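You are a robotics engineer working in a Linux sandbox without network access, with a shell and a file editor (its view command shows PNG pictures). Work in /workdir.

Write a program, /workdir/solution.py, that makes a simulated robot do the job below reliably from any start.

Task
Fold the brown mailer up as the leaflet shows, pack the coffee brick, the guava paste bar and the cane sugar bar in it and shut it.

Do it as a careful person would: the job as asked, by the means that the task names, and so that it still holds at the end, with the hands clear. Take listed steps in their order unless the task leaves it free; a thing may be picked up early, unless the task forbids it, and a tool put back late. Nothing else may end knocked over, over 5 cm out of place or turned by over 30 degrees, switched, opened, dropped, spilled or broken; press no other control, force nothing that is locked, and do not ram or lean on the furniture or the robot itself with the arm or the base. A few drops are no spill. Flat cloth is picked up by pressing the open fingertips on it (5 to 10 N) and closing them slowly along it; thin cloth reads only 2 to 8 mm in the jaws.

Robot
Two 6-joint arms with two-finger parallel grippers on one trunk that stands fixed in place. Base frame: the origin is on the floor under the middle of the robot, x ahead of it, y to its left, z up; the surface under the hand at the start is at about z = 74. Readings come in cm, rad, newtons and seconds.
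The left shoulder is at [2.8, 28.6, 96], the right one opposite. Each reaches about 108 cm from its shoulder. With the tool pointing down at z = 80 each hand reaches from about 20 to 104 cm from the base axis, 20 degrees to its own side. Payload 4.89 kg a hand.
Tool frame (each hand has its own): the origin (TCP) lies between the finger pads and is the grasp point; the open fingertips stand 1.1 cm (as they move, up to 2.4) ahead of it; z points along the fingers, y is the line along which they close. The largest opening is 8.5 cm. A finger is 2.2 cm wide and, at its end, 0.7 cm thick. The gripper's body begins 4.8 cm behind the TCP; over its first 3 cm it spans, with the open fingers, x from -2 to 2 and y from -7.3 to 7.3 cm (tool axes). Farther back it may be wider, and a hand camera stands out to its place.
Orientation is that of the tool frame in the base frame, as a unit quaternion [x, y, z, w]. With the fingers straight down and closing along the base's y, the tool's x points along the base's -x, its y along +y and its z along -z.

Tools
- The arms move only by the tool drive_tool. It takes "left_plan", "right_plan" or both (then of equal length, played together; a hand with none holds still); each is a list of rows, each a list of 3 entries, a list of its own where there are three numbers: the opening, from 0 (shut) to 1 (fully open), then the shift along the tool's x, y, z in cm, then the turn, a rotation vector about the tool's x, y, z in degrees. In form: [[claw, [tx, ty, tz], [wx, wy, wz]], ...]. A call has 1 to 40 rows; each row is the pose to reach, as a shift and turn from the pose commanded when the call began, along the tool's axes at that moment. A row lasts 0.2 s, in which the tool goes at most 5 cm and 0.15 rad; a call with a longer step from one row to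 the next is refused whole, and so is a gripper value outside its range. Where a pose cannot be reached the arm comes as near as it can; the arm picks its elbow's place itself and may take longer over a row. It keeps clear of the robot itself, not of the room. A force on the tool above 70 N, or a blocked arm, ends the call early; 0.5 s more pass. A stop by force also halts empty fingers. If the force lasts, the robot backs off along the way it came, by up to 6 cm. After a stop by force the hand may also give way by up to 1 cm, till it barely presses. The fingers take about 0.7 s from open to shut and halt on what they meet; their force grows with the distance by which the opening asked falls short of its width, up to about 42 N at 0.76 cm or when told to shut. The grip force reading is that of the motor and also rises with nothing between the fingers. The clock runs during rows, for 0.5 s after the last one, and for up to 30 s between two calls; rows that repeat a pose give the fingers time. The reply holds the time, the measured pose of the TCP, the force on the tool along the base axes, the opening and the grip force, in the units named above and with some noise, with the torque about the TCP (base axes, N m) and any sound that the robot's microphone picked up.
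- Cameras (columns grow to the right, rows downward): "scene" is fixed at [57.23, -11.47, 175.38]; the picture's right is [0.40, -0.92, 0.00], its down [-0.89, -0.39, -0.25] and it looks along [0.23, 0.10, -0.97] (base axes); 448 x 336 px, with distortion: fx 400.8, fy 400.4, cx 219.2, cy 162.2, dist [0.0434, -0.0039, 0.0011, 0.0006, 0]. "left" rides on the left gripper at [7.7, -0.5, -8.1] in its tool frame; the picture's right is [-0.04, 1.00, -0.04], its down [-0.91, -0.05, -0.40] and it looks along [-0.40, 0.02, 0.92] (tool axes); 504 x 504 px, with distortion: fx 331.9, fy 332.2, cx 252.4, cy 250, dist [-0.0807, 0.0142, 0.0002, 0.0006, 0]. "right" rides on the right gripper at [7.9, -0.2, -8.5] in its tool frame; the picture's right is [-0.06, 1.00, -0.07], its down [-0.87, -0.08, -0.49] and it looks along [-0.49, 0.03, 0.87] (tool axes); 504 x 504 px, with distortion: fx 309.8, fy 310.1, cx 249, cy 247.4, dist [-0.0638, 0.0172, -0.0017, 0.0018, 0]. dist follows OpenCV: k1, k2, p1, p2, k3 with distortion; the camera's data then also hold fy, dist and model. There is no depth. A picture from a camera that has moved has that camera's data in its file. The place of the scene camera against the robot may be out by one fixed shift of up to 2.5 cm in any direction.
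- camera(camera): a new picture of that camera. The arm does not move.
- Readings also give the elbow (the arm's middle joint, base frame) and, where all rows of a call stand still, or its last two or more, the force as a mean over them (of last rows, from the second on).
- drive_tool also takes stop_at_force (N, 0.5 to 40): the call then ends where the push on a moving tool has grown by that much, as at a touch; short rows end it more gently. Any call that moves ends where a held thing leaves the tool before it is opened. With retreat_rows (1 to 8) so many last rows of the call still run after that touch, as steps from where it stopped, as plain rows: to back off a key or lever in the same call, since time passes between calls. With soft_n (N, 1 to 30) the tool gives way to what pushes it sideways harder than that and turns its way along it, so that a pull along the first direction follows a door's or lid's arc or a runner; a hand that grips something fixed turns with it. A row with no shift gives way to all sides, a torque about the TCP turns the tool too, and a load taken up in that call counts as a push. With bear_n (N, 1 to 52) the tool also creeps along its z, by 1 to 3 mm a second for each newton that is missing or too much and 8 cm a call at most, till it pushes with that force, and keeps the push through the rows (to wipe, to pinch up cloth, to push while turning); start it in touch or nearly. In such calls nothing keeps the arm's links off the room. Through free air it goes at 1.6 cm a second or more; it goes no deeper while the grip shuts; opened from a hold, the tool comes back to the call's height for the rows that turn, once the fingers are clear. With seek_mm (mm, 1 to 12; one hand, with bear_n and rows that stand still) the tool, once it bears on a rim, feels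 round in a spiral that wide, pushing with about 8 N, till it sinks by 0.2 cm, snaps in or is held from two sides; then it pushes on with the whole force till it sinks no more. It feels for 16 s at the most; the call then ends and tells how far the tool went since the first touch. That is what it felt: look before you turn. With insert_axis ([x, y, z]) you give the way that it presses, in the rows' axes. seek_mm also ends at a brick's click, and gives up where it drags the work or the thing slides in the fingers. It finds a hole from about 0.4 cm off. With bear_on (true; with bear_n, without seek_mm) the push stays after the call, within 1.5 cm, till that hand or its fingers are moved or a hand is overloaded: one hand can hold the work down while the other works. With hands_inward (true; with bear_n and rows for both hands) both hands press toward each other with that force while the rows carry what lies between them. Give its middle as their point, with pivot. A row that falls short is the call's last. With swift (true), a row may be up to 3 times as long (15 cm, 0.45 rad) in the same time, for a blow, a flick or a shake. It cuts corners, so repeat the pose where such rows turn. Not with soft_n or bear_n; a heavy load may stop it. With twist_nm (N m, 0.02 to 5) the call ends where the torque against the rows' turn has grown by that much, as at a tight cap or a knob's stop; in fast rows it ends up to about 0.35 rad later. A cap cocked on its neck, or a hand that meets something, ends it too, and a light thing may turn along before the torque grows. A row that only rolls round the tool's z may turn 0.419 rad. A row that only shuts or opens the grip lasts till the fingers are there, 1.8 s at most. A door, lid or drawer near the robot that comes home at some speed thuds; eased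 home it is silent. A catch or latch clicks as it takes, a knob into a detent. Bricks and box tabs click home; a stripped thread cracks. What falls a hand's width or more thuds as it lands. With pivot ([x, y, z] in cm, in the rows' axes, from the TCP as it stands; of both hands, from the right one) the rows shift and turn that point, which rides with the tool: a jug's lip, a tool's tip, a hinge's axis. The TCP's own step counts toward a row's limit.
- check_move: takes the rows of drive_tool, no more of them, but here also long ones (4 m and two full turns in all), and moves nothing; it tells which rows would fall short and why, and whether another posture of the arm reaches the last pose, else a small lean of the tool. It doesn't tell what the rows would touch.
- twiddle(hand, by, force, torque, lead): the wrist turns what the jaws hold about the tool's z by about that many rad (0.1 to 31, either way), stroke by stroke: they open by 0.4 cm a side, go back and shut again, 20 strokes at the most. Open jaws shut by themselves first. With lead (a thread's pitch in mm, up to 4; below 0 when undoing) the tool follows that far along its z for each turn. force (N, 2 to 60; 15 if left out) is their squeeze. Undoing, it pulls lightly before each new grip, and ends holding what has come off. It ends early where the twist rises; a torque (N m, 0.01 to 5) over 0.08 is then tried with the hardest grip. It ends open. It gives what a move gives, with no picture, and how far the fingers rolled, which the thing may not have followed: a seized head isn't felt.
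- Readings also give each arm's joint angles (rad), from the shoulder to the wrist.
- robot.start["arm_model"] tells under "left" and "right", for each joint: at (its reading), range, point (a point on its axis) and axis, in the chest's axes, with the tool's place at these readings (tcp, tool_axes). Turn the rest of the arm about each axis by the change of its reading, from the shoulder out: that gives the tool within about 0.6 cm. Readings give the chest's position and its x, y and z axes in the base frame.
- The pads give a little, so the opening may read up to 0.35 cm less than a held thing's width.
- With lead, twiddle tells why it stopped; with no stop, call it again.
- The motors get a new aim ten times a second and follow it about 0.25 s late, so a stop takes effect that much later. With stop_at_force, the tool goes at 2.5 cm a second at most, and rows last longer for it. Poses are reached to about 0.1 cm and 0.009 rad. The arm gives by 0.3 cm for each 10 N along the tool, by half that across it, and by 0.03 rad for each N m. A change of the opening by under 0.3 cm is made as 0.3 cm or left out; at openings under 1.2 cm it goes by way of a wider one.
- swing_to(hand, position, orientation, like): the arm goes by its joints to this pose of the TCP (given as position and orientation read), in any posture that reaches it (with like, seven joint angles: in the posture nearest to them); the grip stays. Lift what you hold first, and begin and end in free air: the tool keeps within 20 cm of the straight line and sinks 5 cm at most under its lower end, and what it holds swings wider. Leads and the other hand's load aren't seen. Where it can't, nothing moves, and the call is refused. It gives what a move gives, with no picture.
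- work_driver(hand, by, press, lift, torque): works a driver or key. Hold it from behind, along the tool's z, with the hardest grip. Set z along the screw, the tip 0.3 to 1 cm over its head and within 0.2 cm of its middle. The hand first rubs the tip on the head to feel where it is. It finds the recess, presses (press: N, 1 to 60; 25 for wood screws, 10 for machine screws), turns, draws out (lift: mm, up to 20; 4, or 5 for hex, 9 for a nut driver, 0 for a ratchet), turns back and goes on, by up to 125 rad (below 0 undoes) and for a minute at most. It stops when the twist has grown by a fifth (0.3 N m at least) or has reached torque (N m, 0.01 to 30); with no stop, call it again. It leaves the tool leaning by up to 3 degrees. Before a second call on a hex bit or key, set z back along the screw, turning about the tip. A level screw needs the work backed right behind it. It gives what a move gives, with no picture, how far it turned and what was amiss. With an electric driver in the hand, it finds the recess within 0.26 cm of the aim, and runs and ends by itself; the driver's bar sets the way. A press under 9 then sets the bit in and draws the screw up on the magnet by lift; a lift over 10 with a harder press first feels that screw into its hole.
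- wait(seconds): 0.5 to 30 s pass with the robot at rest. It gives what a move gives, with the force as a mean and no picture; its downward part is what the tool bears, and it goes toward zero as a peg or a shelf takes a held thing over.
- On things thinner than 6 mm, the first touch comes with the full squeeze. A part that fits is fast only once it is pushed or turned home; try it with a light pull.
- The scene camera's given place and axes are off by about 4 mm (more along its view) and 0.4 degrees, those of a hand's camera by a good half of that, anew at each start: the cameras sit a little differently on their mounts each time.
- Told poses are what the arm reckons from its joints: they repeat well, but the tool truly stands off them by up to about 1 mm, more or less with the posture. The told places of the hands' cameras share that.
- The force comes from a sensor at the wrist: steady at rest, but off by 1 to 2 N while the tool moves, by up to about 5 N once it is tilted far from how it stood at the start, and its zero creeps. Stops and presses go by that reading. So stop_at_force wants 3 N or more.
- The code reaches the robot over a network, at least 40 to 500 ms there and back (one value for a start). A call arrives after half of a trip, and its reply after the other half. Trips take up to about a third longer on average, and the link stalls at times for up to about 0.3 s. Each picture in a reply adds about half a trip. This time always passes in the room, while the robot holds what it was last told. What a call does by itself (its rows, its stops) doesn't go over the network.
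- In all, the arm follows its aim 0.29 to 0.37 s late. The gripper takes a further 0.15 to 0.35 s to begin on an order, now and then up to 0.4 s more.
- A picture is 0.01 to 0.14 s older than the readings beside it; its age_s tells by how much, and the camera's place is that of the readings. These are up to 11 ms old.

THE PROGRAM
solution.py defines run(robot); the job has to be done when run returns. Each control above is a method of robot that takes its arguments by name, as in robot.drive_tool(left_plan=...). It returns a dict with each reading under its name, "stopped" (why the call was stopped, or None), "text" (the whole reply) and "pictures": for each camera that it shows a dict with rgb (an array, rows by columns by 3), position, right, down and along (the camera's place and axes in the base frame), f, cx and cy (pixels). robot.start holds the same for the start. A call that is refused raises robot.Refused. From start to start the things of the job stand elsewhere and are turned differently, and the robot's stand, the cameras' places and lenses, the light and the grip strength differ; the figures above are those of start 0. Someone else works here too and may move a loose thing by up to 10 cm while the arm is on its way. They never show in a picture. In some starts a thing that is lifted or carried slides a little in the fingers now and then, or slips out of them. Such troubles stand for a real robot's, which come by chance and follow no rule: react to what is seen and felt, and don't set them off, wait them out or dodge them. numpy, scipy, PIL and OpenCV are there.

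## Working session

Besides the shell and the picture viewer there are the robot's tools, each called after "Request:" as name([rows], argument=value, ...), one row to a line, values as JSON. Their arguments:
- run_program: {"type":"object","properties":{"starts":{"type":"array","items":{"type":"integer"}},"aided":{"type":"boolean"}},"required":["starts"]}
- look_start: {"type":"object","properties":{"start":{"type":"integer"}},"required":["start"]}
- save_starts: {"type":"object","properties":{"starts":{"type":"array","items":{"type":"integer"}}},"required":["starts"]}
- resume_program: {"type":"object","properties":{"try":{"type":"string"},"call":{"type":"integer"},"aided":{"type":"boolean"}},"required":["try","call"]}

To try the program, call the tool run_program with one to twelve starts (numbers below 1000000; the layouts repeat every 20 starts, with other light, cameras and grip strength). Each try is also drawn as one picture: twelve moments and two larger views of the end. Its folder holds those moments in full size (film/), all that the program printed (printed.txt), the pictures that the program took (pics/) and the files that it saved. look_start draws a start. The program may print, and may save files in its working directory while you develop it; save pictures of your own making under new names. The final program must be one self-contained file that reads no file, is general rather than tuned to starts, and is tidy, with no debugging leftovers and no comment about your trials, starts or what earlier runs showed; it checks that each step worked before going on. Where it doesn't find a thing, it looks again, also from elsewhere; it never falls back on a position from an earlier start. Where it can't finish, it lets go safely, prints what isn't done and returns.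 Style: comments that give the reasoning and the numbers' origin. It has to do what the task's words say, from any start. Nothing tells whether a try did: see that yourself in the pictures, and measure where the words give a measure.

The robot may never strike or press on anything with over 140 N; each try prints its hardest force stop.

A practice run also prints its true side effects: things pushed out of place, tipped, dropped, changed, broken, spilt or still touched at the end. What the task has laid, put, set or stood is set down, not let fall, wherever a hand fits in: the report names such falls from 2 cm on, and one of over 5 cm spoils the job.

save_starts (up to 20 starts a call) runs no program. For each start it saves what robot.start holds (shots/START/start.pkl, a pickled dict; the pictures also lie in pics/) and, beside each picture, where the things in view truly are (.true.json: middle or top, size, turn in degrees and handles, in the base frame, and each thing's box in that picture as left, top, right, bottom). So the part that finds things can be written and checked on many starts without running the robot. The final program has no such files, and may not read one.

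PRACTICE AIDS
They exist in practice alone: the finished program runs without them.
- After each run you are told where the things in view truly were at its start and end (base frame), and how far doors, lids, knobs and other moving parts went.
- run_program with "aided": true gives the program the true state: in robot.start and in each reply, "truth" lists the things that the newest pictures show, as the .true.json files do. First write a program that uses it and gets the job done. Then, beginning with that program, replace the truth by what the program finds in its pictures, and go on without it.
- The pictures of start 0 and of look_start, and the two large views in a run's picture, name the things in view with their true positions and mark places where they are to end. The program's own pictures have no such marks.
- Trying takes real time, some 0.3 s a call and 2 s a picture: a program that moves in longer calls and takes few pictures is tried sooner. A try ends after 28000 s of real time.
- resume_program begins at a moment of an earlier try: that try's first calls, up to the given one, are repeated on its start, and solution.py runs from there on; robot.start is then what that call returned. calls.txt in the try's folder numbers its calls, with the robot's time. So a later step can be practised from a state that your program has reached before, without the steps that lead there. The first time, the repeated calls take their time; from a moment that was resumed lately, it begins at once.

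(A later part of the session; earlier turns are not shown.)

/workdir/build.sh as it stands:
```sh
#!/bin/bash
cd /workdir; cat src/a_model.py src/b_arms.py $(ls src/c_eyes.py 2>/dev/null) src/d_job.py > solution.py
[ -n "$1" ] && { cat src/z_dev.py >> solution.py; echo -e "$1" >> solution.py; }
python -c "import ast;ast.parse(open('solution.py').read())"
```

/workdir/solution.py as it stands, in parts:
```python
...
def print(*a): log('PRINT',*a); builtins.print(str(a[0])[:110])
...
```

Request:
run_program(starts=[226,106], aided=true)

```text
start 226: the program ran to its end; ended at 845 s after 399 calls; force stops 0; side effects: none; picture: runs/048_start226/film.png
truly, at the start (base frame, cm): brown mailer middle [61.7, -0.2, 73.5], turned -78.0 degrees; coffee brick middle [64.4, 25.0, 74.3], turned -16.0 degrees; brown mailer inside top [62.1, -0.1, 73.6], turned -78.0 degrees; guava paste bar middle [59.0, -25.7, 74.2], turned 158.0 degrees; cane sugar bar middle [73.2, -22.0, 74.2], turned 93.0 degrees; brown mailer left inner wall middle [57.5, 19.0, 73.5], turned to -0.0 degrees (shut 90.0, open 0.0); brown mailer left wall top middle [58.2, 15.6, 73.5], turned to -0.0 degrees (shut 90.0, open 0.0); brown mailer left outer wall middle [59.0, 12.1, 73.5], turned to -0.0 degrees (shut 90.0, open 0.0); brown mailer left back ear middle [67.3, 12.6, 73.5], turned to 0.0 degrees (shut 90.0, open 0.0); brown mailer left lid wing middle [75.6, 13.7, 73.5], turned to 0.0 degrees (shut 90.0, open 0.0); brown mailer left front ear middle [51.2, 9.0, 73.5], turned to -0.0 degrees (shut 90.0, open 0.0); brown mailer right inner wall middle [65.9, -19.4, 73.5], turned to -0.0 degrees (shut 90.0, open 0.0); brown mailer right wall top middle [65.2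, -16.0, 73.5], turned to -0.0 degrees (shut 90.0, open 0.0); brown mailer right outer wall middle [64.4, -12.5, 73.5], turned to -0.0 degrees (shut 90.0, open 0.0); brown mailer back wall middle [69.9, 1.6, 73.5], turned to -0.0 degrees (shut 90.0, open 0.0); brown mailer right front ear middle [56.1, -13.0, 73.5], turned to -0.0 degrees (shut 90.0, open 0.0)
truly, at the end (base frame, cm): brown mailer middle [62.9, -3.4, 73.5], turned -76.0 degrees; brown mailer right wall top middle [65.1, -12.1, 80.0], turned to 94.6 degrees (shut 90.0, open 0.0); brown mailer left wall top middle [60.7, 5.4, 80.0], turned to 94.7 degrees (shut 90.0, open 0.0); brown mailer right outer wall middle [65.2, -12.4, 76.8], turned to 89.6 degrees (shut 90.0, open 0.0); brown mailer left outer wall middle [60.6, 5.7, 76.8], turned to 89.6 degrees (shut 90.0, open 0.0); brown mailer right inner wall middle [65.0, -11.8, 76.8], turned to 84.8 degrees (shut 90.0, open 0.0); brown mailer left inner wall middle [60.8, 5.0, 76.8], turned to 84.7 degrees (shut 90.0, open 0.0); brown mailer right lid wing middle [65.0, -11.1, 77.4], turned to 95.5 degrees (shut 90.0, open 0.0); brown mailer left lid wing middle [61.1, 4.4, 77.4], turned to 95.5 degrees (shut 90.0, open 0.0); brown mailer lid middle [62.9, -3.4, 79.8], turned to 91.5 degrees (shut 90.0, open 0.0); brown mailer front wall middle [57.9, -4.7, 76.7], turned to 89.3 degrees (shut 90.0, open 0.0); brown mailer tuck flap middle [58.2, -4.6, 76.6], turned to 88.1 degrees (shut 90.0, open 0.0); brown mailer back wall middle [67.8, -2.1, 76.8], turned to 91.1 degrees (shut 90.0, open 0.0); leaflet middle [102.9, 10.3, 86.6], turned -97.0 degrees
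truly, parts that move: brown mailer left inner wall turns from 90 (shut) to 0 (open) degrees: -0 at the start, -0 to 108.9 on the way, 84.7 at the end; brown mailer left wall top turns from 90 (shut) to 0 (open) degrees: -0 at the start, -0.3 to 97.2 on the way, 94.7 at the end; brown mailer left outer wall turns from 90 (shut) to 0 (open) degrees: -0 at the start, -0 to 90.4 on the way, 89.6 at the end; brown mailer left back ear turns from 90 (shut) to 0 (open) degrees: 0 at the start, -76.8 to 164.6 on the way, 89.5 at the end; brown mailer left lid wing turns from 90 (shut) to 0 (open) degrees: 0 at the start, -0.6 to 172 on the way, 95.5 at the end; brown mailer left front ear turns from 90 (shut) to 0 (open) degrees: -0 at the start, -70.6 to 166.5 on the way, 89.5 at the end; brown mailer right inner wall turns from 90 (shut) to 0 (open) degrees: -0 at the start, -0 to 109.8 on the way, 84.8 at the end; brown mailer right wall top turns from 90 (shut) to 0 (open) degrees: -0 at the start, -0.4 to 98 on the way, 94.6 at the end
Trouble: a finger came down on something beside the guava paste bar.
The mailer is folded, packed and shut.

start 106: the program ran to its end; ended at 795 s after 409 calls; force stops 0; side effects: none; picture: runs/048_start106/film.png
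truly, at the start (base frame, cm): brown mailer middle [61.7, -0.2, 73.5], turned -78.0 degrees; coffee brick middle [64.4, 25.0, 74.3], turned -16.0 degrees; brown mailer inside top [62.1, -0.1, 73.6], turned -78.0 degrees; guava paste bar middle [59.0, -25.7, 74.2], turned 158.0 degrees; cane sugar bar middle [73.2, -22.0, 74.2], turned 93.0 degrees; brown mailer left inner wall middle [57.5, 19.0, 73.5], turned to -0.0 degrees (shut 90.0, open 0.0); brown mailer left wall top middle [58.2, 15.6, 73.5], turned to -0.0 degrees (shut 90.0, open 0.0); brown mailer left outer wall middle [59.0, 12.1, 73.5], turned to -0.0 degrees (shut 90.0, open 0.0); brown mailer left front ear middle [51.2, 9.0, 73.5], turned to -0.0 degrees (shut 90.0, open 0.0); brown mailer left back ear middle [67.3, 12.6, 73.5], turned to 0.0 degrees (shut 90.0, open 0.0); brown mailer right inner wall middle [65.9, -19.4, 73.5], turned to -0.0 degrees (shut 90.0, open 0.0); brown mailer left lid wing middle [75.6, 13.7, 73.5], turned to 0.0 degrees (shut 90.0, open 0.0); brown mailer right wall top middle [65.2, -16.0, 73.5], turned to -0.0 degrees (shut 90.0, open 0.0); brown mailer front wall middle [53.5, -2.0, 73.5], turned to 0.0 degrees (shut 90.0, open 0.0); brown mailer back wall middle [69.9, 1.6, 73.5], turned to -0.0 degrees (shut 90.0, open 0.0); brown mailer right outer wall middle [64.4, -12.5, 73.5], turned to -0.0 degrees (shut 90.0, open 0.0)
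truly, at the end (base frame, cm): brown mailer middle [62.3, -4.6, 73.5], turned -80.0 degrees; brown mailer right wall top middle [63.9, -13.5, 80.0], turned to 94.6 degrees (shut 90.0, open 0.0); brown mailer left wall top middle [60.7, 4.3, 80.0], turned to 94.4 degrees (shut 90.0, open 0.0); brown mailer right outer wall middle [63.9, -13.8, 76.8], turned to 89.6 degrees (shut 90.0, open 0.0); brown mailer left outer wall middle [60.7, 4.6, 76.8], turned to 89.6 degrees (shut 90.0, open 0.0); brown mailer right inner wall middle [63.8, -13.1, 76.8], turned to 84.8 degrees (shut 90.0, open 0.0); brown mailer left inner wall middle [60.8, 3.9, 76.8], turned to 85.0 degrees (shut 90.0, open 0.0); brown mailer right lid wing middle [63.9, -12.5, 77.4], turned to 94.4 degrees (shut 90.0, open 0.0); brown mailer left lid wing middle [61.1, 3.3, 77.4], turned to 95.5 degrees (shut 90.0, open 0.0); brown mailer lid middle [62.3, -4.6, 79.8], turned to 91.4 degrees (shut 90.0, open 0.0); brown mailer back wall middle [67.3, -3.7, 76.8], turned to 91.1 degrees (shut 90.0, open 0.0); brown mailer front wall middle [57.2, -5.5, 76.7], turned to 89.3 degrees (shut 90.0, open 0.0); brown mailer tuck flap middle [57.5, -5.4, 76.6], turned to 88.1 degrees (shut 90.0, open 0.0); leaflet middle [102.9, 10.3, 86.6], turned -97.0 degrees
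truly, parts that move: brown mailer left inner wall turns from 90 (shut) to 0 (open) degrees: -0 at the start, -0 to 109.8 on the way, 85 at the end; brown mailer left wall top turns from 90 (shut) to 0 (open) degrees: -0 at the start, -0.4 to 94.8 on the way, 94.4 at the end; brown mailer left outer wall turns from 90 (shut) to 0 (open) degrees: -0 at the start, -0 to 90.4 on the way, 89.6 at the end; brown mailer left front ear turns from 90 (shut) to 0 (open) degrees: -0 at the start, -68.4 to 166.6 on the way, 89.5 at the end; brown mailer left back ear turns from 90 (shut) to 0 (open) degrees: 0 at the start, -75.3 to 164.8 on the way, 89.5 at the end; brown mailer right inner wall turns from 90 (shut) to 0 (open) degrees: -0 at the start, -0 to 108.6 on the way, 84.8 at the end; brown mailer left lid wing turns from 90 (shut) to 0 (open) degrees: 0 at the start, -0.5 to 172 on the way, 95.5 at the end; brown mailer right wall top turns from 90 (shut) to 0 (open) degrees: -0 at the start, -0.4 to 96.8 on the way, 94.6 at the end
Trouble: a finger came down on something beside the guava paste bar.
The mailer is folded, packed and shut.
```

```bash
cd /workdir && cp -r src old/src_048 && ./build.sh && wc -l solution.py && (python -m pyflakes solution.py 2>&1 | head); awk 'length>108{print FILENAME": "FNR": "length}' solution.py; grep -n "open(\|truth\|pickle\|json\|log(" solution.py; python - <<'EOF'
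import ast,re,collections
s=open('/workdir/solution.py').read(); t=ast.parse(s)
names=[n.name for n in ast.walk(t) if isinstance(n,(ast.FunctionDef,ast.ClassDef))]+[x.id for n in t.body if isinstance(n,ast.Assign) for x in ast.walk(n.targets[0]) if isinstance(x,ast.Name)]
print([n for n in names if len(re.findall(r'\b'+n+r'\b',s))<2])
EOF
```

```text
1788 solution.py
python3.13: No module named pyflakes
solution.py: 646: 110
solution.py: 696: 112
solution.py: 767: 109
solution.py: 1690: 109
solution.py: 1759: 111
579:        self.colour = np.log(cv2.GaussianBlur(rgb, (0, 0), 0.6) + 12) @ OPPONENTS.T
[]
```

Request:
run_program(starts=[1000,1002,1003,1008,1010,1012,1013,1014,1016,1019])

```text
start 1000: the program ran to its end; ended at 723 s after 342 calls; force stops 0; side effects: none; picture: runs/049_start1000/film.png
truly, at the start (base frame, cm): brown mailer middle [72.2, 4.4, 74.2], turned 93.0 degrees; coffee brick middle [97.2, -25.0, 75.1], turned 153.0 degrees; brown mailer inside top [71.8, 4.3, 74.3], turned 93.0 degrees; guava paste bar middle [61.5, 27.2, 74.9], turned 163.0 degrees; cane sugar bar middle [83.2, -28.2, 74.9], turned 148.0 degrees; brown mailer left inner wall middle [73.2, -15.3, 74.2], turned to -0.0 degrees (shut 90.0, open 0.0); brown mailer left wall top middle [73.0, -11.8, 74.2], turned to -0.0 degrees (shut 90.0, open 0.0); brown mailer left outer wall middle [72.8, -8.2, 74.2], turned to -0.0 degrees (shut 90.0, open 0.0); brown mailer right back ear middle [63.4, 15.2, 74.2], turned to 0.0 degrees (shut 90.0, open 0.0); brown mailer right lid wing middle [55.0, 14.1, 74.2], turned to 0.0 degrees (shut 90.0, open 0.0); brown mailer left back ear middle [64.5, -7.3, 74.2], turned to 0.0 degrees (shut 90.0, open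 0.0); brown mailer right inner wall middle [71.2, 24.0, 74.2], turned to -0.0 degrees (shut 90.0, open 0.0); brown mailer right wall top middle [71.3, 20.5, 74.2], turned to -0.0 degrees (shut 90.0, open 0.0); brown mailer right outer wall middle [71.5, 16.9, 74.2], turned to -0.0 degrees (shut 90.0, open 0.0); brown mailer left front ear middle [81.0, -6.5, 74.2], turned to -0.0 degrees (shut 90.0, open 0.0); brown mailer left lid wing middle [56.1, -7.1, 74.2], turned to 0.0 degrees (shut 90.0, open 0.0)
truly, at the end (base frame, cm): brown mailer middle [73.3, 3.7, 74.2], turned -89.0 degrees; brown mailer right wall top middle [73.4, -5.3, 80.7], turned to 92.4 degrees (shut 90.0, open 0.0); brown mailer left wall top middle [73.1, 12.8, 80.7], turned to 94.7 degrees (shut 90.0, open 0.0); brown mailer right outer wall middle [73.4, -5.6, 77.5], turned to 89.6 degrees (shut 90.0, open 0.0); brown mailer left outer wall middle [73.1, 13.1, 77.5], turned to 89.6 degrees (shut 90.0, open 0.0); brown mailer right inner wall middle [73.4, -4.9, 77.5], turned to 87.0 degrees (shut 90.0, open 0.0); brown mailer left inner wall middle [73.1, 12.4, 77.5], turned to 84.7 degrees (shut 90.0, open 0.0); brown mailer right lid wing middle [73.6, -4.2, 78.1], turned to 95.2 degrees (shut 90.0, open 0.0); brown mailer left lid wing middle [73.3, 11.7, 78.1], turned to 95.1 degrees (shut 90.0, open 0.0); brown mailer lid middle [73.3, 3.7, 80.5], turned to 91.4 degrees (shut 90.0, open 0.0); brown mailer back wall middle [78.4, 3.8, 77.5], turned to 91.1 degrees (shut 90.0, open 0.0); brown mailer tuck flap middle [68.4, 3.6, 77.4], turned to 88.2 degrees (shut 90.0, open 0.0); brown mailer front wall middle [68.1, 3.6, 77.4], turned to 89.3 degrees (shut 90.0, open 0.0); leaflet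 middle [109.8, 14.2, 87.3], turned -73.0 degrees
truly, parts that move: brown mailer left inner wall turns from 90 (shut) to 0 (open) degrees: -0 at the start, -0 to 100 on the way, 84.7 at the end; brown mailer left wall top turns from 90 (shut) to 0 (open) degrees: -0 at the start, -0.4 to 95.7 on the way, 94.7 at the end; brown mailer left outer wall turns from 90 (shut) to 0 (open) degrees: -0 at the start, -0 to 90.4 on the way, 89.6 at the end; brown mailer right back ear turns from 90 (shut) to 0 (open) degrees: 0 at the start, -74.9 to 161.6 on the way, 89.4 at the end; brown mailer right lid wing turns from 90 (shut) to 0 (open) degrees: 0 at the start, -0.3 to 172 on the way, 95.2 at the end; brown mailer left back ear turns from 90 (shut) to 0 (open) degrees: 0 at the start, -74.9 to 162.9 on the way, 89.4 at the end; brown mailer right inner wall turns from 90 (shut) to 0 (open) degrees: -0 at the start, -0 to 100.7 on the way, 87 at the end; brown mailer right wall top turns from 90 (shut) to 0 (open) degrees: -0 at the start, -0 to 96.3 on the way, 92.4 at the end
The mailer is folded, packed and shut.

start 1002: the program ran to its end; ended at 656 s after 322 calls; force stops 0; side effects: none; picture: runs/049_start1002/film.png
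truly, at the start (base frame, cm): brown mailer middle [59.9, -13.2, 74.8], turned -90.0 degrees; coffee brick middle [52.8, 13.2, 75.6], turned 76.0 degrees; brown mailer inside top [60.3, -13.2, 75.0], turned -90.0 degrees; guava paste bar middle [73.6, -46.8, 75.5], turned -141.0 degrees; cane sugar bar middle [51.6, -48.8, 75.6], turned -114.0 degrees; brown mailer left wall top middle [60.0, 3.0, 74.8], turned to -0.0 degrees (shut 90.0, open 0.0); brown mailer left inner wall middle [60.0, 6.5, 74.8], turned to -0.0 degrees (shut 90.0, open 0.0); brown mailer right inner wall middle [59.7, -32.9, 74.8], turned to -0.0 degrees (shut 90.0, open 0.0); brown mailer left outer wall middle [59.9, -0.6, 74.8], turned to -0.0 degrees (shut 90.0, open 0.0); brown mailer left back ear middle [68.2, -2.0, 74.8], turned to 0.0 degrees (shut 90.0, open 0.0); brown mailer right wall top middle [59.7, -29.4, 74.8], turned to -0.0 degrees (shut 90.0, open 0.0); brown mailer left lid wing middle [76.5, -2.7, 74.8], turned to 0.0 degrees (shut 90.0, open 0.0); brown mailer left front ear middle [51.7, -1.9, 74.8], turned to -0.0 degrees (shut 90.0, open 0.0); brown mailer right outer wall middle [59.8, -25.8, 74.8], turned to -0.0 degrees (shut 90.0, open 0.0); brown mailer right front ear middle [51.5, -24.4, 74.8], turned to -0.0 degrees (shut 90.0, open 0.0); brown mailer back wall middle [68.3, -13.3, 74.8], turned to -0.0 degrees (shut 90.0, open 0.0)
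truly, at the end (base frame, cm): brown mailer middle [60.3, -12.9, 74.8], turned -89.0 degrees; coffee brick middle [52.8, 13.2, 75.6], turned 76.0 degrees; brown mailer inside top [60.7, -12.9, 75.0], turned -89.0 degrees; guava paste bar middle [73.6, -46.8, 75.5], turned -141.0 degrees; cane sugar bar middle [51.6, -48.8, 75.6], turned -114.0 degrees; brown mailer right wall top middle [60.4, -21.9, 81.3], turned to 94.8 degrees (shut 90.0, open 0.0); brown mailer right lid wing middle [65.6, -23.4, 86.3], turned to -0.5 degrees (shut 90.0, open 0.0); brown mailer right outer wall middle [60.4, -22.2, 78.1], turned to 89.6 degrees (shut 90.0, open 0.0); brown mailer right inner wall middle [60.4, -21.5, 78.1], turned to 84.6 degrees (shut 90.0, open 0.0); brown mailer tuck flap middle [65.4, -12.8, 94.2], turned to 0.4 degrees (shut 90.0, open 0.0); brown mailer front wall middle [55.1, -12.9, 78.0], turned to 89.9 degrees (shut 90.0, open 0.0); brown mailer lid middle [65.5, -12.8, 86.3], turned to 0.8 degrees (shut 90.0, open 0.0)
truly, parts that move: brown mailer left wall top turns from 90 (shut) to 0 (open) degrees: -0 at the start, -0.4 to 96.4 on the way, 94.7 at the end; brown mailer left inner wall turns from 90 (shut) to 0 (open) degrees: -0 at the start, -0 to 99.5 on the way, 84.7 at the end; brown mailer right inner wall turns from 90 (shut) to 0 (open) degrees: -0 at the start, -0 to 99.2 on the way, 84.6 at the end; brown mailer left outer wall turns from 90 (shut) to 0 (open) degrees: -0 at the start, -0 to 90.4 on the way, 89.6 at the end; brown mailer left back ear turns from 90 (shut) to 0 (open) degrees: 0 at the start, -77.2 to 163.5 on the way, 89.4 at the end; brown mailer right wall top turns from 90 (shut) to 0 (open) degrees: -0 at the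 start, -0.4 to 94.8 on the way, 94.8 at the end; brown mailer left lid wing turns from 90 (shut) to 0 (open) degrees: 0 at the start, -0.2 to 1.8 on the way, -0.2 at the end; brown mailer left front ear turns from 90 (shut) to 0 (open) degrees: -0 at the start, -73.9 to 165.8 on the way, 89.5 at the end
Trouble: the coffee brick was not found.
Trouble: the coffee brick was not found.
Trouble: the coffee brick was not found.
Trouble: the coffee brick was not found.
Trouble: the coffee brick was not found.
Not done: packing the coffee brick, packing the guava paste bar, packing the cane sugar bar, tuck flap, first wing, second wing, shutting the lid.

start 1003: the program ran to its end; ended at 969 s after 468 calls; force stops 0; side effects: none; picture: runs/049_start1003/film.png
truly, at the start (base frame, cm): brown mailer middle [76.0, 3.3, 73.2], turned -107.0 degrees; coffee brick middle [67.0, 33.6, 74.1], turned -82.0 degrees; brown mailer inside top [76.4, 3.2, 73.3], turned -107.0 degrees; guava paste bar middle [74.9, -37.0, 73.8], turned -80.0 degrees; cane sugar bar middle [83.0, -29.4, 73.9], turned -29.0 degrees; brown mailer left front ear middle [71.3, 16.4, 73.2], turned to -0.0 degrees (shut 90.0, open 0.0); brown mailer front wall middle [67.9, 5.7, 73.2], turned to 0.0 degrees (shut 90.0, open 0.0); brown mailer left outer wall middle [79.6, 15.4, 73.2], turned to -0.0 degrees (shut 90.0, open 0.0); brown mailer left wall top middle [80.6, 18.8, 73.2], turned to -0.0 degrees (shut 90.0, open 0.0); brown mailer left inner wall middle [81.6, 22.2, 73.2], turned to -0.0 degrees (shut 90.0, open 0.0); brown mailer right front ear middle [64.8, -5.1, 73.2], turned to -0.0 degrees (shut 90.0, open 0.0); brown mailer left back ear middle [87.1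, 11.7, 73.2], turned to 0.0 degrees (shut 90.0, open 0.0); brown mailer back wall middle [84.0, 0.9, 73.2], turned to -0.0 degrees (shut 90.0, open 0.0); brown mailer right outer wall middle [72.4, -8.8, 73.2], turned to -0.0 degrees (shut 90.0, open 0.0); brown mailer right wall top middle [71.4, -12.2, 73.2], turned to -0.0 degrees (shut 90.0, open 0.0); brown mailer right inner wall middle [70.4, -15.6, 73.2], turned to -0.0 degrees (shut 90.0, open 0.0)
truly, at the end (base frame, cm): brown mailer middle [72.6, 3.6, 73.2], turned -129.0 degrees; coffee brick middle [75.5, 7.1, 74.4], turned -40.0 degrees
truly, parts that move: brown mailer left front ear turns from 90 (shut) to 0 (open) degrees: -0 at the start, -70.5 to 163.7 on the way, 89.5 at the end; brown mailer front wall turns from 90 (shut) to 0 (open) degrees: 0 at the start, 0 to 160.5 on the way, 89.4 at the end; brown mailer left outer wall turns from 90 (shut) to 0 (open) degrees: -0 at the start, -0 to 90.4 on the way, 89.6 at the end; brown mailer left wall top turns from 90 (shut) to 0 (open) degrees: -0 at the start, -0.4 to 96.5 on the way, 94.1 at the end; brown mailer left inner wall turns from 90 (shut) to 0 (open) degrees: -0 at the start, -0 to 109.1 on the way, 85.2 at the end; brown mailer right front ear turns from 90 (shut) to 0 (open) degrees: -0 at the start, -70.5 to 166.3 on the way, 89.5 at the end; brown mailer left back ear turns from 90 (shut) to 0 (open) degrees: 0 at the start, -76.4 to 161.6 on the way, 89.5 at the end; brown mailer back wall turns from 90 (shut) to 0 (open) degrees: -0 at the start, -0 to 162.1 on the way, 91 at the end
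Trouble: a wing did not stay in.
Trouble: the lid did not stay shut.
Trouble: the lid did not stay shut.
Trouble: the lid did not stay shut.
Trouble: the lid did not stay shut.
Trouble: the mailer is no longer where it was.
Not done: shutting the lid.

start 1008: the program ran to its end; ended at 664 s after 325 calls; force stops 0; side effects: none; picture: runs/049_start1008/film.png
truly, at the start (base frame, cm): brown mailer middle [57.6, -8.5, 75.1], turned -108.0 degrees; coffee brick middle [75.9, 18.5, 75.9], turned -115.0 degrees; brown mailer inside top [57.9, -8.6, 75.2], turned -108.0 degrees; guava paste bar middle [77.1, -33.7, 75.8], turned -158.0 degrees; cane sugar bar middle [47.1, -37.4, 75.8], turned 107.0 degrees; brown mailer left inner wall middle [63.6, 10.2, 75.1], turned to -0.0 degrees (shut 90.0, open 0.0); brown mailer left wall top middle [62.6, 6.9, 75.1], turned to -0.0 degrees (shut 90.0, open 0.0); brown mailer right inner wall middle [51.5, -27.2, 75.1], turned to -0.0 degrees (shut 90.0, open 0.0); brown mailer left outer wall middle [61.5, 3.5, 75.1], turned to -0.0 degrees (shut 90.0, open 0.0); brown mailer right wall top middle [52.5, -23.9, 75.1], turned to -0.0 degrees (shut 90.0, open 0.0); brown mailer left front ear middle [53.2, 4.8, 75.1], turned to -0.0 degrees (shut 90.0, open 0.0); brown mailer left back ear middle [68.9, -0.4, 75.1], turned to 0.0 degrees (shut 90.0, open 0.0); brown mailer right outer wall middle [53.6, -20.5, 75.1], turned to -0.0 degrees (shut 90.0, open 0.0); brown mailer right back ear middle [61.9, -21.8, 75.1], turned to 0.0 degrees (shut 90.0, open 0.0); brown mailer right front ear middle [46.2, -16.6, 75.1], turned to -0.0 degrees (shut 90.0, open 0.0); brown mailer right lid wing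 middle [70.1, -23.7, 75.1], turned to 0.0 degrees (shut 90.0, open 0.0)
truly, at the end (base frame, cm): brown mailer middle [57.9, -8.2, 75.1], turned -106.0 degrees; brown mailer right wall top middle [55.5, -16.9, 81.6], turned to 94.7 degrees (shut 90.0, open 0.0); brown mailer left wall top middle [60.4, 0.5, 81.6], turned to 92.5 degrees (shut 90.0, open 0.0); brown mailer right outer wall middle [55.4, -17.2, 78.4], turned to 89.6 degrees (shut 90.0, open 0.0); brown mailer left outer wall middle [60.5, 0.8, 78.4], turned to 89.6 degrees (shut 90.0, open 0.0); brown mailer right inner wall middle [55.6, -16.5, 78.4], turned to 84.7 degrees (shut 90.0, open 0.0); brown mailer right lid wing middle [55.9, -16.0, 79.0], turned to 95.2 degrees (shut 90.0, open 0.0); brown mailer left inner wall middle [60.3, 0.1, 78.4], turned to 86.9 degrees (shut 90.0, open 0.0); brown mailer left lid wing middle [60.3, -0.6, 79.0], turned to 95.4 degrees (shut 90.0, open 0.0); brown mailer lid middle [58.0, -8.2, 81.4], turned to 91.4 degrees (shut 90.0, open 0.0); brown mailer front wall middle [52.9, -6.8, 78.3], turned to 89.3 degrees (shut 90.0, open 0.0); brown mailer tuck flap middle [53.2, -6.9, 78.2], turned to 88.2 degrees (shut 90.0, open 0.0); brown mailer back wall middle [62.8, -9.6, 78.3], turned to 91.1 degrees (shut 90.0, open 0.0)
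truly, parts that move: brown mailer left inner wall turns from 90 (shut) to 0 (open) degrees: -0 at the start, -0 to 101.1 on the way, 86.9 at the end; brown mailer left wall top turns from 90 (shut) to 0 (open) degrees: -0 at the start, -0.4 to 94.1 on the way, 92.5 at the end; brown mailer right inner wall turns from 90 (shut) to 0 (open) degrees: -0 at the start, -0 to 100.5 on the way, 84.7 at the end; brown mailer left outer wall turns from 90 (shut) to 0 (open) degrees: -0 at the start, -0 to 90.4 on the way, 89.6 at the end; brown mailer right wall top turns from 90 (shut) to 0 (open) degrees: -0 at the start, -0.3 to 94.8 on the way, 94.7 at the end; brown mailer left front ear turns from 90 (shut) to 0 (open) degrees: -0 at the start, -71.9 to 164.4 on the way, 89.4 at the end; brown mailer left back ear turns from 90 (shut) to 0 (open) degrees: 0 at the start, -75.7 to 162.5 on the way, 89.4 at the end; brown mailer right outer wall turns from 90 (shut) to 0 (open) degrees: -0 at the start, -0 to 90.4 on the way, 89.6 at the end
The mailer is folded, packed and shut.

start 1010: the program ran to its end; ended at 757 s after 325 calls; force stops 0; side effects: none; picture: runs/049_start1010/film.png
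truly, at the start (base frame, cm): brown mailer middle [67.2, -2.5, 73.9], turned -106.0 degrees; coffee brick middle [79.5, 23.5, 74.8], turned -24.0 degrees; brown mailer inside top [67.6, -2.6, 74.0], turned -106.0 degrees; guava paste bar middle [61.6, -40.2, 74.5], turned 52.0 degrees; cane sugar bar middle [85.9, -22.5, 74.6], turned -67.0 degrees; brown mailer left front ear middle [62.4, 10.6, 73.9], turned to -0.0 degrees (shut 90.0, open 0.0); brown mailer left inner wall middle [72.7, 16.4, 73.9], turned to -0.0 degrees (shut 90.0, open 0.0); brown mailer left wall top middle [71.7, 13.0, 73.9], turned to -0.0 degrees (shut 90.0, open 0.0); brown mailer left outer wall middle [70.7, 9.6, 73.9], turned to -0.0 degrees (shut 90.0, open 0.0); brown mailer right inner wall middle [61.8, -21.4, 73.9], turned to -0.0 degrees (shut 90.0, open 0.0); brown mailer right wall top middle [62.7, -18.1, 73.9], turned to -0.0 degrees (shut 90.0, open 0.0); brown mailer right front ear middle [56.2, -11.0, 73.9], turned to -0.0 degrees (shut 90.0, open 0.0); brown mailer left back ear middle [78.3, 6.0, 73.9], turned to 0.0 degrees (shut 90.0, open 0.0); brown mailer right outer wall middle [63.7, -14.6, 73.9], turned to -0.0 degrees (shut 90.0, open 0.0); brown mailer front wall middle [59.2, -0.2, 73.9], turned to 0.0 degrees (shut 90.0, open 0.0); brown mailer right back ear middle [72.0, -15.6, 73.9], turned to 0.0 degrees (shut 90.0, open 0.0)
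truly, at the end (base frame, cm): brown mailer middle [67.8, -2.1, 73.9], turned -104.0 degrees; brown mailer right wall top middle [65.6, -10.8, 80.4], turned to 94.5 degrees (shut 90.0, open 0.0); brown mailer left wall top middle [70.0, 6.7, 80.4], turned to 87.1 degrees (shut 90.0, open 0.0); brown mailer right outer wall middle [65.5, -11.1, 77.2], turned to 89.6 degrees (shut 90.0, open 0.0); brown mailer left outer wall middle [70.1, 7.0, 77.2], turned to 89.6 degrees (shut 90.0, open 0.0); brown mailer right inner wall middle [65.7, -10.4, 77.2], turned to 84.9 degrees (shut 90.0, open 0.0); brown mailer left inner wall middle [69.9, 6.3, 77.3], turned to 92.2 degrees (shut 90.0, open 0.0); brown mailer right lid wing middle [66.0, -9.8, 77.8], turned to 95.5 degrees (shut 90.0, open 0.0); brown mailer left lid wing middle [69.9, 5.6, 77.8], turned to 95.5 degrees (shut 90.0, open 0.0); brown mailer lid middle [67.8, -2.1, 80.2], turned to 91.4 degrees (shut 90.0, open 0.0); brown mailer front wall middle [62.8, -0.8, 77.1], turned to 89.3 degrees (shut 90.0, open 0.0); brown mailer tuck flap middle [63.1, -0.9, 77.0], turned to 88.2 degrees (shut 90.0, open 0.0); brown mailer back wall middle [72.8, -3.3, 77.2], turned to 91.1 degrees (shut 90.0, open 0.0)
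truly, parts that move: brown mailer left front ear turns from 90 (shut) to 0 (open) degrees: -0 at the start, -69.3 to 167.2 on the way, 89.4 at the end; brown mailer left inner wall turns from 90 (shut) to 0 (open) degrees: -0 at the start, -0 to 109.7 on the way, 92.2 at the end; brown mailer left wall top turns from 90 (shut) to 0 (open) degrees: -0 at the start, -0.4 to 96.9 on the way, 87.1 at the end; brown mailer left outer wall turns from 90 (shut) to 0 (open) degrees: -0 at the start, -0 to 90.4 on the way, 89.6 at the end; brown mailer right inner wall turns from 90 (shut) to 0 (open) degrees: -0 at the start, -0 to 109.7 on the way, 84.9 at the end; brown mailer right wall top turns from 90 (shut) to 0 (open) degrees: -0 at the start, -0.3 to 94.5 on the way, 94.5 at the end; brown mailer right front ear turns from 90 (shut) to 0 (open) degrees: -0 at the start, -69.3 to 165.1 on the way, 89.5 at the end; brown mailer left back ear turns from 90 (shut) to 0 (open) degrees: 0 at the start, -76.2 to 161.8 on the way, 89.4 at the end
The mailer is folded, packed and shut.

start 1012: the program ran to its end; ended at 442 s after 227 calls; force stops 0; side effects: none; picture: runs/049_start1012/film.png
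truly, at the start (base frame, cm): brown mailer middle [63.9, -5.4, 73.9], turned -62.0 degrees; coffee brick middle [63.5, -32.8, 74.8], turned -21.0 degrees; brown mailer inside top [64.3, -5.2, 74.1], turned -62.0 degrees; guava paste bar middle [87.6, -22.6, 74.6], turned -28.0 degrees; cane sugar bar middle [54.4, 39.0, 74.6], turned 76.0 degrees; brown mailer left inner wall middle [54.6, 12.0, 73.9], turned to -0.0 degrees (shut 90.0, open 0.0); brown mailer left wall top middle [56.3, 8.9, 73.9], turned to -0.0 degrees (shut 90.0, open 0.0); brown mailer right inner wall middle [73.3, -22.7, 73.9], turned to -0.0 degrees (shut 90.0, open 0.0); brown mailer left back ear middle [65.9, 8.5, 73.9], turned to 0.0 degrees (shut 90.0, open 0.0); brown mailer left outer wall middle [58.0, 5.7, 73.9], turned to -0.0 degrees (shut 90.0, open 0.0); brown mailer right wall top middle [71.6, -19.6, 73.9], turned to -0.0 degrees (shut 90.0, open 0.0); brown mailer right front ear middle [62.0, -19.2, 73.9], turned to -0.0 degrees (shut 90.0, open 0.0); brown mailer left lid wing middle [73.5, 11.8, 73.9], turned to 0.0 degrees (shut 90.0, open 0.0); brown mailer right outer wall middle [69.9, -16.4, 73.9], turned to -0.0 degrees (shut 90.0, open 0.0); brown mailer left front ear middle [51.3, 0.6, 73.9], turned to -0.0 degrees (shut 90.0, open 0.0); brown mailer right back ear middle [76.5, -11.4, 73.9], turned to 0.0 degrees (shut 90.0, open 0.0)
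truly, at the end (base frame, cm): brown mailer middle [63.7, -5.1, 73.9], turned -63.0 degrees; coffee brick middle [63.5, -32.8, 74.8], turned -21.0 degrees; brown mailer inside top [64.1, -4.9, 74.1], turned -63.0 degrees; guava paste bar middle [87.6, -22.6, 74.6], turned -28.0 degrees; cane sugar bar middle [54.4, 39.0, 74.6], turned 76.0 degrees; brown mailer right inner wall middle [72.6, -22.6, 73.9], turned to -0.0 degrees (shut 90.0, open 0.0); brown mailer right lid wing middle [73.3, -12.1, 85.4], turned to 0.3 degrees (shut 90.0, open 0.0); brown mailer right wall top middle [71.1, -19.5, 73.9], turned to 0.1 degrees (shut 90.0, open 0.0); brown mailer right outer wall middle [69.4, -16.3, 73.9], turned to -0.0 degrees (shut 90.0, open 0.0); brown mailer right front ear middle [65.3, -14.5, 77.0], turned to 85.4 degrees (shut 90.0, open 0.0); brown mailer left lid wing middle [63.7, 6.8, 85.4], turned to -0.3 degrees (shut 90.0, open 0.0); brown mailer right back ear middle [70.6, -12.0, 77.1], turned to 83.7 degrees (shut 90.0, open 0.0); brown mailer left wall top middle [59.7, 3.0, 80.4], turned to 94.5 degrees (shut 90.0, open 0.0); brown mailer tuck flap middle [68.5, -2.6, 93.3], turned to 0.6 degrees (shut 90.0, open 0.0); brown mailer lid middle [68.5, -2.6, 85.4], turned to 0.8 degrees (shut 90.0, open 0.0); brown mailer left outer wall middle [59.5, 3.3, 77.2], turned to 89.6 degrees (shut 90.0, open 0.0)
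truly, parts that move: brown mailer left inner wall turns from 90 (shut) to 0 (open) degrees: -0 at the start, -0 to 109.4 on the way, 84.8 at the end; brown mailer left wall top turns from 90 (shut) to 0 (open) degrees: -0 at the start, -0.3 to 95.6 on the way, 94.5 at the end; brown mailer right inner wall turns from 90 (shut) to 0 (open) degrees: -0 at the start, -0 to 1.1 on the way, -0 at the end; brown mailer left back ear turns from 90 (shut) to 0 (open) degrees: 0 at the start, -75.1 to 162.5 on the way, 89.4 at the end; brown mailer left outer wall turns from 90 (shut) to 0 (open) degrees: -0 at the start, -0 to 90.4 on the way, 89.6 at the end; brown mailer right wall top turns from 90 (shut) to 0 (open) degrees: -0 at the start, -0.4 to 1.2 on the way, 0.1 at the end; brown mailer right front ear turns from 90 (shut) to 0 (open) degrees: -0 at the start, -65.3 to 165.1 on the way, 85.4 at the end; brown mailer left lid wing turns from 90 (shut) to 0 (open) degrees: 0 at the start, -0.3 to 0 on the way, -0.3 at the end
Trouble: stopped in row 12 (right hand): the arm was blocked; the commanded pose is now the measured one.
Trouble: stopped in row 3 (right hand): the arm was blocked; the commanded pose is now the measured one.
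Trouble: stopped in row 3 (right hand): the arm was blocked (forearm on something outside); the commanded pose is now the measured one.
Trouble: stopped in row 12 (right hand): the arm was blocked; the commanded pose is now the measured one.
Trouble: stopped in row 3 (right hand): the arm was blocked; the commanded pose is now the measured one.
Not done: side walls, packing the coffee brick, packing the guava paste bar, packing the cane sugar bar, tuck flap, first wing, second wing, shutting the lid.

start 1013: the program ran to its end; ended at 721 s after 344 calls; force stops 0; side effects: none; picture: runs/049_start1013/film.png
truly, at the start (base frame, cm): brown mailer middle [69.3, -15.3, 75.0], turned -135.0 degrees; coffee brick middle [67.4, 29.0, 75.8], turned 5.0 degrees; brown mailer inside top [69.6, -15.6, 75.2], turned -135.0 degrees; guava paste bar middle [65.6, -46.4, 75.7], turned 117.0 degrees; cane sugar bar middle [58.0, -38.6, 75.7], turned -169.0 degrees; brown mailer right inner wall middle [55.4, -29.2, 75.0], turned to -0.0 degrees (shut 90.0, open 0.0); brown mailer right wall top middle [57.9, -26.8, 75.0], turned to -0.0 degrees (shut 90.0, open 0.0); brown mailer right outer wall middle [60.4, -24.2, 75.0], turned to -0.0 degrees (shut 90.0, open 0.0); brown mailer right front ear middle [55.5, -17.5, 75.0], turned to -0.0 degrees (shut 90.0, open 0.0); brown mailer right back ear middle [67.2, -29.1, 75.0], turned to 0.0 degrees (shut 90.0, open 0.0); brown mailer front wall middle [63.4, -9.4, 75.0], turned to 0.0 degrees (shut 90.0, open 0.0); brown mailer left front ear middle [71.4, -1.5, 75.0], turned to -0.0 degrees (shut 90.0, open 0.0); brown mailer right lid wing middle [73.6, -34.5, 75.0], turned to 0.0 degrees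 (shut 90.0, open 0.0); brown mailer back wall middle [75.3, -21.2, 75.0], turned to -0.0 degrees (shut 90.0, open 0.0); brown mailer left outer wall middle [78.2, -6.4, 75.0], turned to -0.0 degrees (shut 90.0, open 0.0); brown mailer left wall top middle [80.7, -3.8, 75.0], turned to -0.0 degrees (shut 90.0, open 0.0)
truly, at the end (base frame, cm): brown mailer middle [69.6, -14.4, 75.0], turned -90.0 degrees; brown mailer right wall top middle [69.6, -23.4, 81.5], turned to 93.6 degrees (shut 90.0, open 0.0); brown mailer left wall top middle [69.7, -5.4, 81.5], turned to 94.0 degrees (shut 90.0, open 0.0); brown mailer right outer wall middle [69.6, -23.8, 78.3], turned to 89.6 degrees (shut 90.0, open 0.0); brown mailer left outer wall middle [69.7, -5.1, 78.3], turned to 89.6 degrees (shut 90.0, open 0.0); brown mailer right inner wall middle [69.6, -23.1, 78.3], turned to 85.7 degrees (shut 90.0, open 0.0); brown mailer left inner wall middle [69.7, -5.8, 78.3], turned to 85.4 degrees (shut 90.0, open 0.0); brown mailer right lid wing middle [69.8, -22.4, 78.9], turned to 95.3 degrees (shut 90.0, open 0.0); brown mailer left lid wing middle [69.8, -6.4, 78.9], turned to 95.4 degrees (shut 90.0, open 0.0); brown mailer lid middle [69.7, -14.4, 81.3], turned to 91.4 degrees (shut 90.0, open 0.0); brown mailer back wall middle [74.7, -14.4, 78.3], turned to 91.1 degrees (shut 90.0, open 0.0); brown mailer tuck flap middle [64.8, -14.4, 78.2], turned to 88.2 degrees (shut 90.0, open 0.0); brown mailer front wall middle [64.5, -14.4, 78.2], turned to 89.3 degrees (shut 90.0, open 0.0); leaflet middle [105.3, -11.2, 88.1], turned -97.0 degrees
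truly, parts that move: brown mailer right inner wall turns from 90 (shut) to 0 (open) degrees: -0 at the start, -0 to 99.1 on the way, 85.7 at the end; brown mailer right wall top turns from 90 (shut) to 0 (open) degrees: -0 at the start, -0.3 to 97.4 on the way, 93.6 at the end; brown mailer right outer wall turns from 90 (shut) to 0 (open) degrees: -0 at the start, -0 to 90.4 on the way, 89.6 at the end; brown mailer right front ear turns from 90 (shut) to 0 (open) degrees: -0 at the start, -73.1 to 167.2 on the way, 89.4 at the end; brown mailer right back ear turns from 90 (shut) to 0 (open) degrees: 0 at the start, -77 to 164.9 on the way, 89.4 at the end; brown mailer front wall turns from 90 (shut) to 0 (open) degrees: 0 at the start, 0 to 161.5 on the way, 89.3 at the end; brown mailer left front ear turns from 90 (shut) to 0 (open) degrees: -0 at the start, -73.1 to 168.6 on the way, 89.4 at the end; brown mailer right lid wing turns from 90 (shut) to 0 (open) degrees: 0 at the start, -0.5 to 172 on the way, 95.3 at the end
The mailer is folded, packed and shut.

start 1014: the program ran to its end; ended at 809 s after 324 calls; force stops 0; side effects: none; picture: runs/049_start1014/film.png
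truly, at the start (base frame, cm): brown mailer middle [68.0, 2.1, 73.2], turned -95.0 degrees; coffee brick middle [85.0, 18.3, 74.0], turned 41.0 degrees; brown mailer inside top [68.4, 2.1, 73.4], turned -95.0 degrees; guava paste bar middle [83.6, -21.0, 73.9], turned 179.0 degrees; cane sugar bar middle [73.4, -32.5, 74.0], turned 46.0 degrees; brown mailer left front ear middle [60.7, 14.1, 73.2], turned to -0.0 degrees (shut 90.0, open 0.0); brown mailer front wall middle [59.6, 2.8, 73.2], turned to 0.0 degrees (shut 90.0, open 0.0); brown mailer left outer wall middle [69.1, 14.6, 73.2], turned to -0.0 degrees (shut 90.0, open 0.0); brown mailer left wall top middle [69.4, 18.2, 73.2], turned to -0.0 degrees (shut 90.0, open 0.0); brown mailer left inner wall middle [69.7, 21.7, 73.2], turned to -0.0 degrees (shut 90.0, open 0.0); brown mailer left back ear middle [77.2, 12.6, 73.2], turned to 0.0 degrees (shut 90.0, open 0.0); brown mailer right front ear middle [58.7, -8.4, 73.2], turned to -0.0 degrees (shut 90.0, open 0.0); brown mailer back wall middle [76.3, 1.3, 73.2], turned to -0.0 degrees (shut 90.0, open 0.0); brown mailer right inner wall middle [66.2, -17.5, 73.2], turned to -0.0 degrees (shut 90.0, open 0.0); brown mailer right outer wall middle [66.8, -10.5, 73.2], turned to -0.0 degrees (shut 90.0, open 0.0); brown mailer right wall top middle [66.5, -14.0, 73.2], turned to -0.0 degrees (shut 90.0, open 0.0)
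truly, at the end (base frame, cm): brown mailer middle [68.2, 2.6, 73.2], turned -94.0 degrees; brown mailer left wall top middle [68.8, 11.6, 79.7], turned to 94.7 degrees (shut 90.0, open 0.0); brown mailer right wall top middle [67.6, -6.4, 79.7], turned to 94.5 degrees (shut 90.0, open 0.0); brown mailer left outer wall middle [68.8, 11.9, 76.5], turned to 89.6 degrees (shut 90.0, open 0.0); brown mailer right outer wall middle [67.6, -6.8, 76.5], turned to 89.6 degrees (shut 90.0, open 0.0); brown mailer left inner wall middle [68.8, 11.2, 76.5], turned to 84.6 degrees (shut 90.0, open 0.0); brown mailer right inner wall middle [67.6, -6.1, 76.5], turned to 84.9 degrees (shut 90.0, open 0.0); brown mailer left lid wing middle [68.9, 10.4, 77.1], turned to 96.7 degrees (shut 90.0, open 0.0); brown mailer right lid wing middle [67.9, -5.4, 77.1], turned to 96.5 degrees (shut 90.0, open 0.0); brown mailer lid middle [68.2, 2.6, 79.5], turned to 91.5 degrees (shut 90.0, open 0.0); brown mailer back wall middle [73.3, 2.2, 76.5], turned to 91.1 degrees (shut 90.0, open 0.0); brown mailer tuck flap middle [63.3, 2.9, 76.4], turned to 88.1 degrees (shut 90.0, open 0.0); brown mailer front wall middle [63.0, 2.9, 76.4], turned to 89.3 degrees (shut 90.0, open 0.0)
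truly, parts that move: brown mailer left front ear turns from 90 (shut) to 0 (open) degrees: -0 at the start, -72.8 to 168 on the way, 89.4 at the end; brown mailer front wall turns from 90 (shut) to 0 (open) degrees: 0 at the start, 0 to 161.1 on the way, 89.3 at the end; brown mailer left outer wall turns from 90 (shut) to 0 (open) degrees: -0 at the start, -0 to 90.4 on the way, 89.6 at the end; brown mailer left wall top turns from 90 (shut) to 0 (open) degrees: -0 at the start, -0.4 to 97.2 on the way, 94.7 at the end; brown mailer left inner wall turns from 90 (shut) to 0 (open) degrees: -0 at the start, -0 to 102.2 on the way, 84.6 at the end; brown mailer left back ear turns from 90 (shut) to 0 (open) degrees: 0 at the start, -77.4 to 163.5 on the way, 89.5 at the end; brown mailer right front ear turns from 90 (shut) to 0 (open) degrees: -0 at the start, -72.8 to 165.9 on the way, 89.5 at the end; brown mailer back wall turns from 90 (shut) to 0 (open) degrees: -0 at the start, -0 to 162.3 on the way, 91.1 at the end
The mailer is folded, packed and shut.

start 1016: the program ran to its end; ended at 692 s after 327 calls; force stops 0; side effects: none; picture: runs/049_start1016/film.png
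truly, at the start (base frame, cm): brown mailer middle [70.1, 9.6, 73.5], turned -73.0 degrees; coffee brick middle [78.8, 40.2, 74.4], turned -17.0 degrees; brown mailer inside top [70.4, 9.7, 73.6], turned -73.0 degrees; guava paste bar middle [71.0, -17.4, 74.2], turned 176.0 degrees; cane sugar bar middle [84.8, -16.1, 74.2], turned 163.0 degrees; brown mailer left inner wall middle [64.4, 28.5, 73.5], turned to -0.0 degrees (shut 90.0, open 0.0); brown mailer left wall top middle [65.4, 25.1, 73.5], turned to -0.0 degrees (shut 90.0, open 0.0); brown mailer left outer wall middle [66.5, 21.7, 73.5], turned to -0.0 degrees (shut 90.0, open 0.0); brown mailer left front ear middle [58.9, 18.1, 73.5], turned to -0.0 degrees (shut 90.0, open 0.0); brown mailer left back ear middle [74.7, 22.8, 73.5], turned to 0.0 degrees (shut 90.0, open 0.0); brown mailer left lid wing middle [83.0, 24.5, 73.5], turned to 0.0 degrees (shut 90.0, open 0.0); brown mailer front wall middle [62.0, 7.2, 73.5], turned to 0.0 degrees (shut 90.0, open 0.0); brown mailer back wall middle [78.1, 12.0, 73.5], turned to -0.0 degrees (shut 90.0, open 0.0); brown mailer right front ear middle [65.4, -3.5, 73.5], turned to -0.0 degrees (shut 90.0, open 0.0); brown mailer right inner wall middle [75.7, -9.2, 73.5], turned to -0.0 degrees (shut 90.0, open 0.0); brown mailer right wall top middle [74.7, -5.9, 73.5], turned to -0.0 degrees (shut 90.0, open 0.0)
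truly, at the end (base frame, cm): brown mailer middle [70.5, 9.3, 73.5], turned -75.0 degrees; brown mailer left wall top middle [68.2, 18.0, 80.0], turned to 94.7 degrees (shut 90.0, open 0.0); brown mailer right wall top middle [72.9, 0.6, 80.0], turned to 87.9 degrees (shut 90.0, open 0.0); brown mailer left outer wall middle [68.1, 18.3, 76.8], turned to 89.6 degrees (shut 90.0, open 0.0); brown mailer right outer wall middle [73.0, 0.3, 76.8], turned to 89.6 degrees (shut 90.0, open 0.0); brown mailer left inner wall middle [68.3, 17.6, 76.8], turned to 84.7 degrees (shut 90.0, open 0.0); brown mailer left lid wing middle [68.6, 17.1, 77.4], turned to 95.3 degrees (shut 90.0, open 0.0); brown mailer right inner wall middle [72.8, 1.0, 76.9], turned to 91.4 degrees (shut 90.0, open 0.0); brown mailer right lid wing middle [72.8, 1.7, 77.4], turned to 95.4 degrees (shut 90.0, open 0.0); brown mailer lid middle [70.6, 9.3, 79.8], turned to 91.4 degrees (shut 90.0, open 0.0); brown mailer front wall middle [65.5, 7.9, 76.7], turned to 89.2 degrees (shut 90.0, open 0.0); brown mailer tuck flap middle [65.8, 8.0, 76.6], turned to 88.2 degrees (shut 90.0, open 0.0); brown mailer back wall middle [75.4, 10.7, 76.8], turned to 91.1 degrees (shut 90.0, open 0.0)
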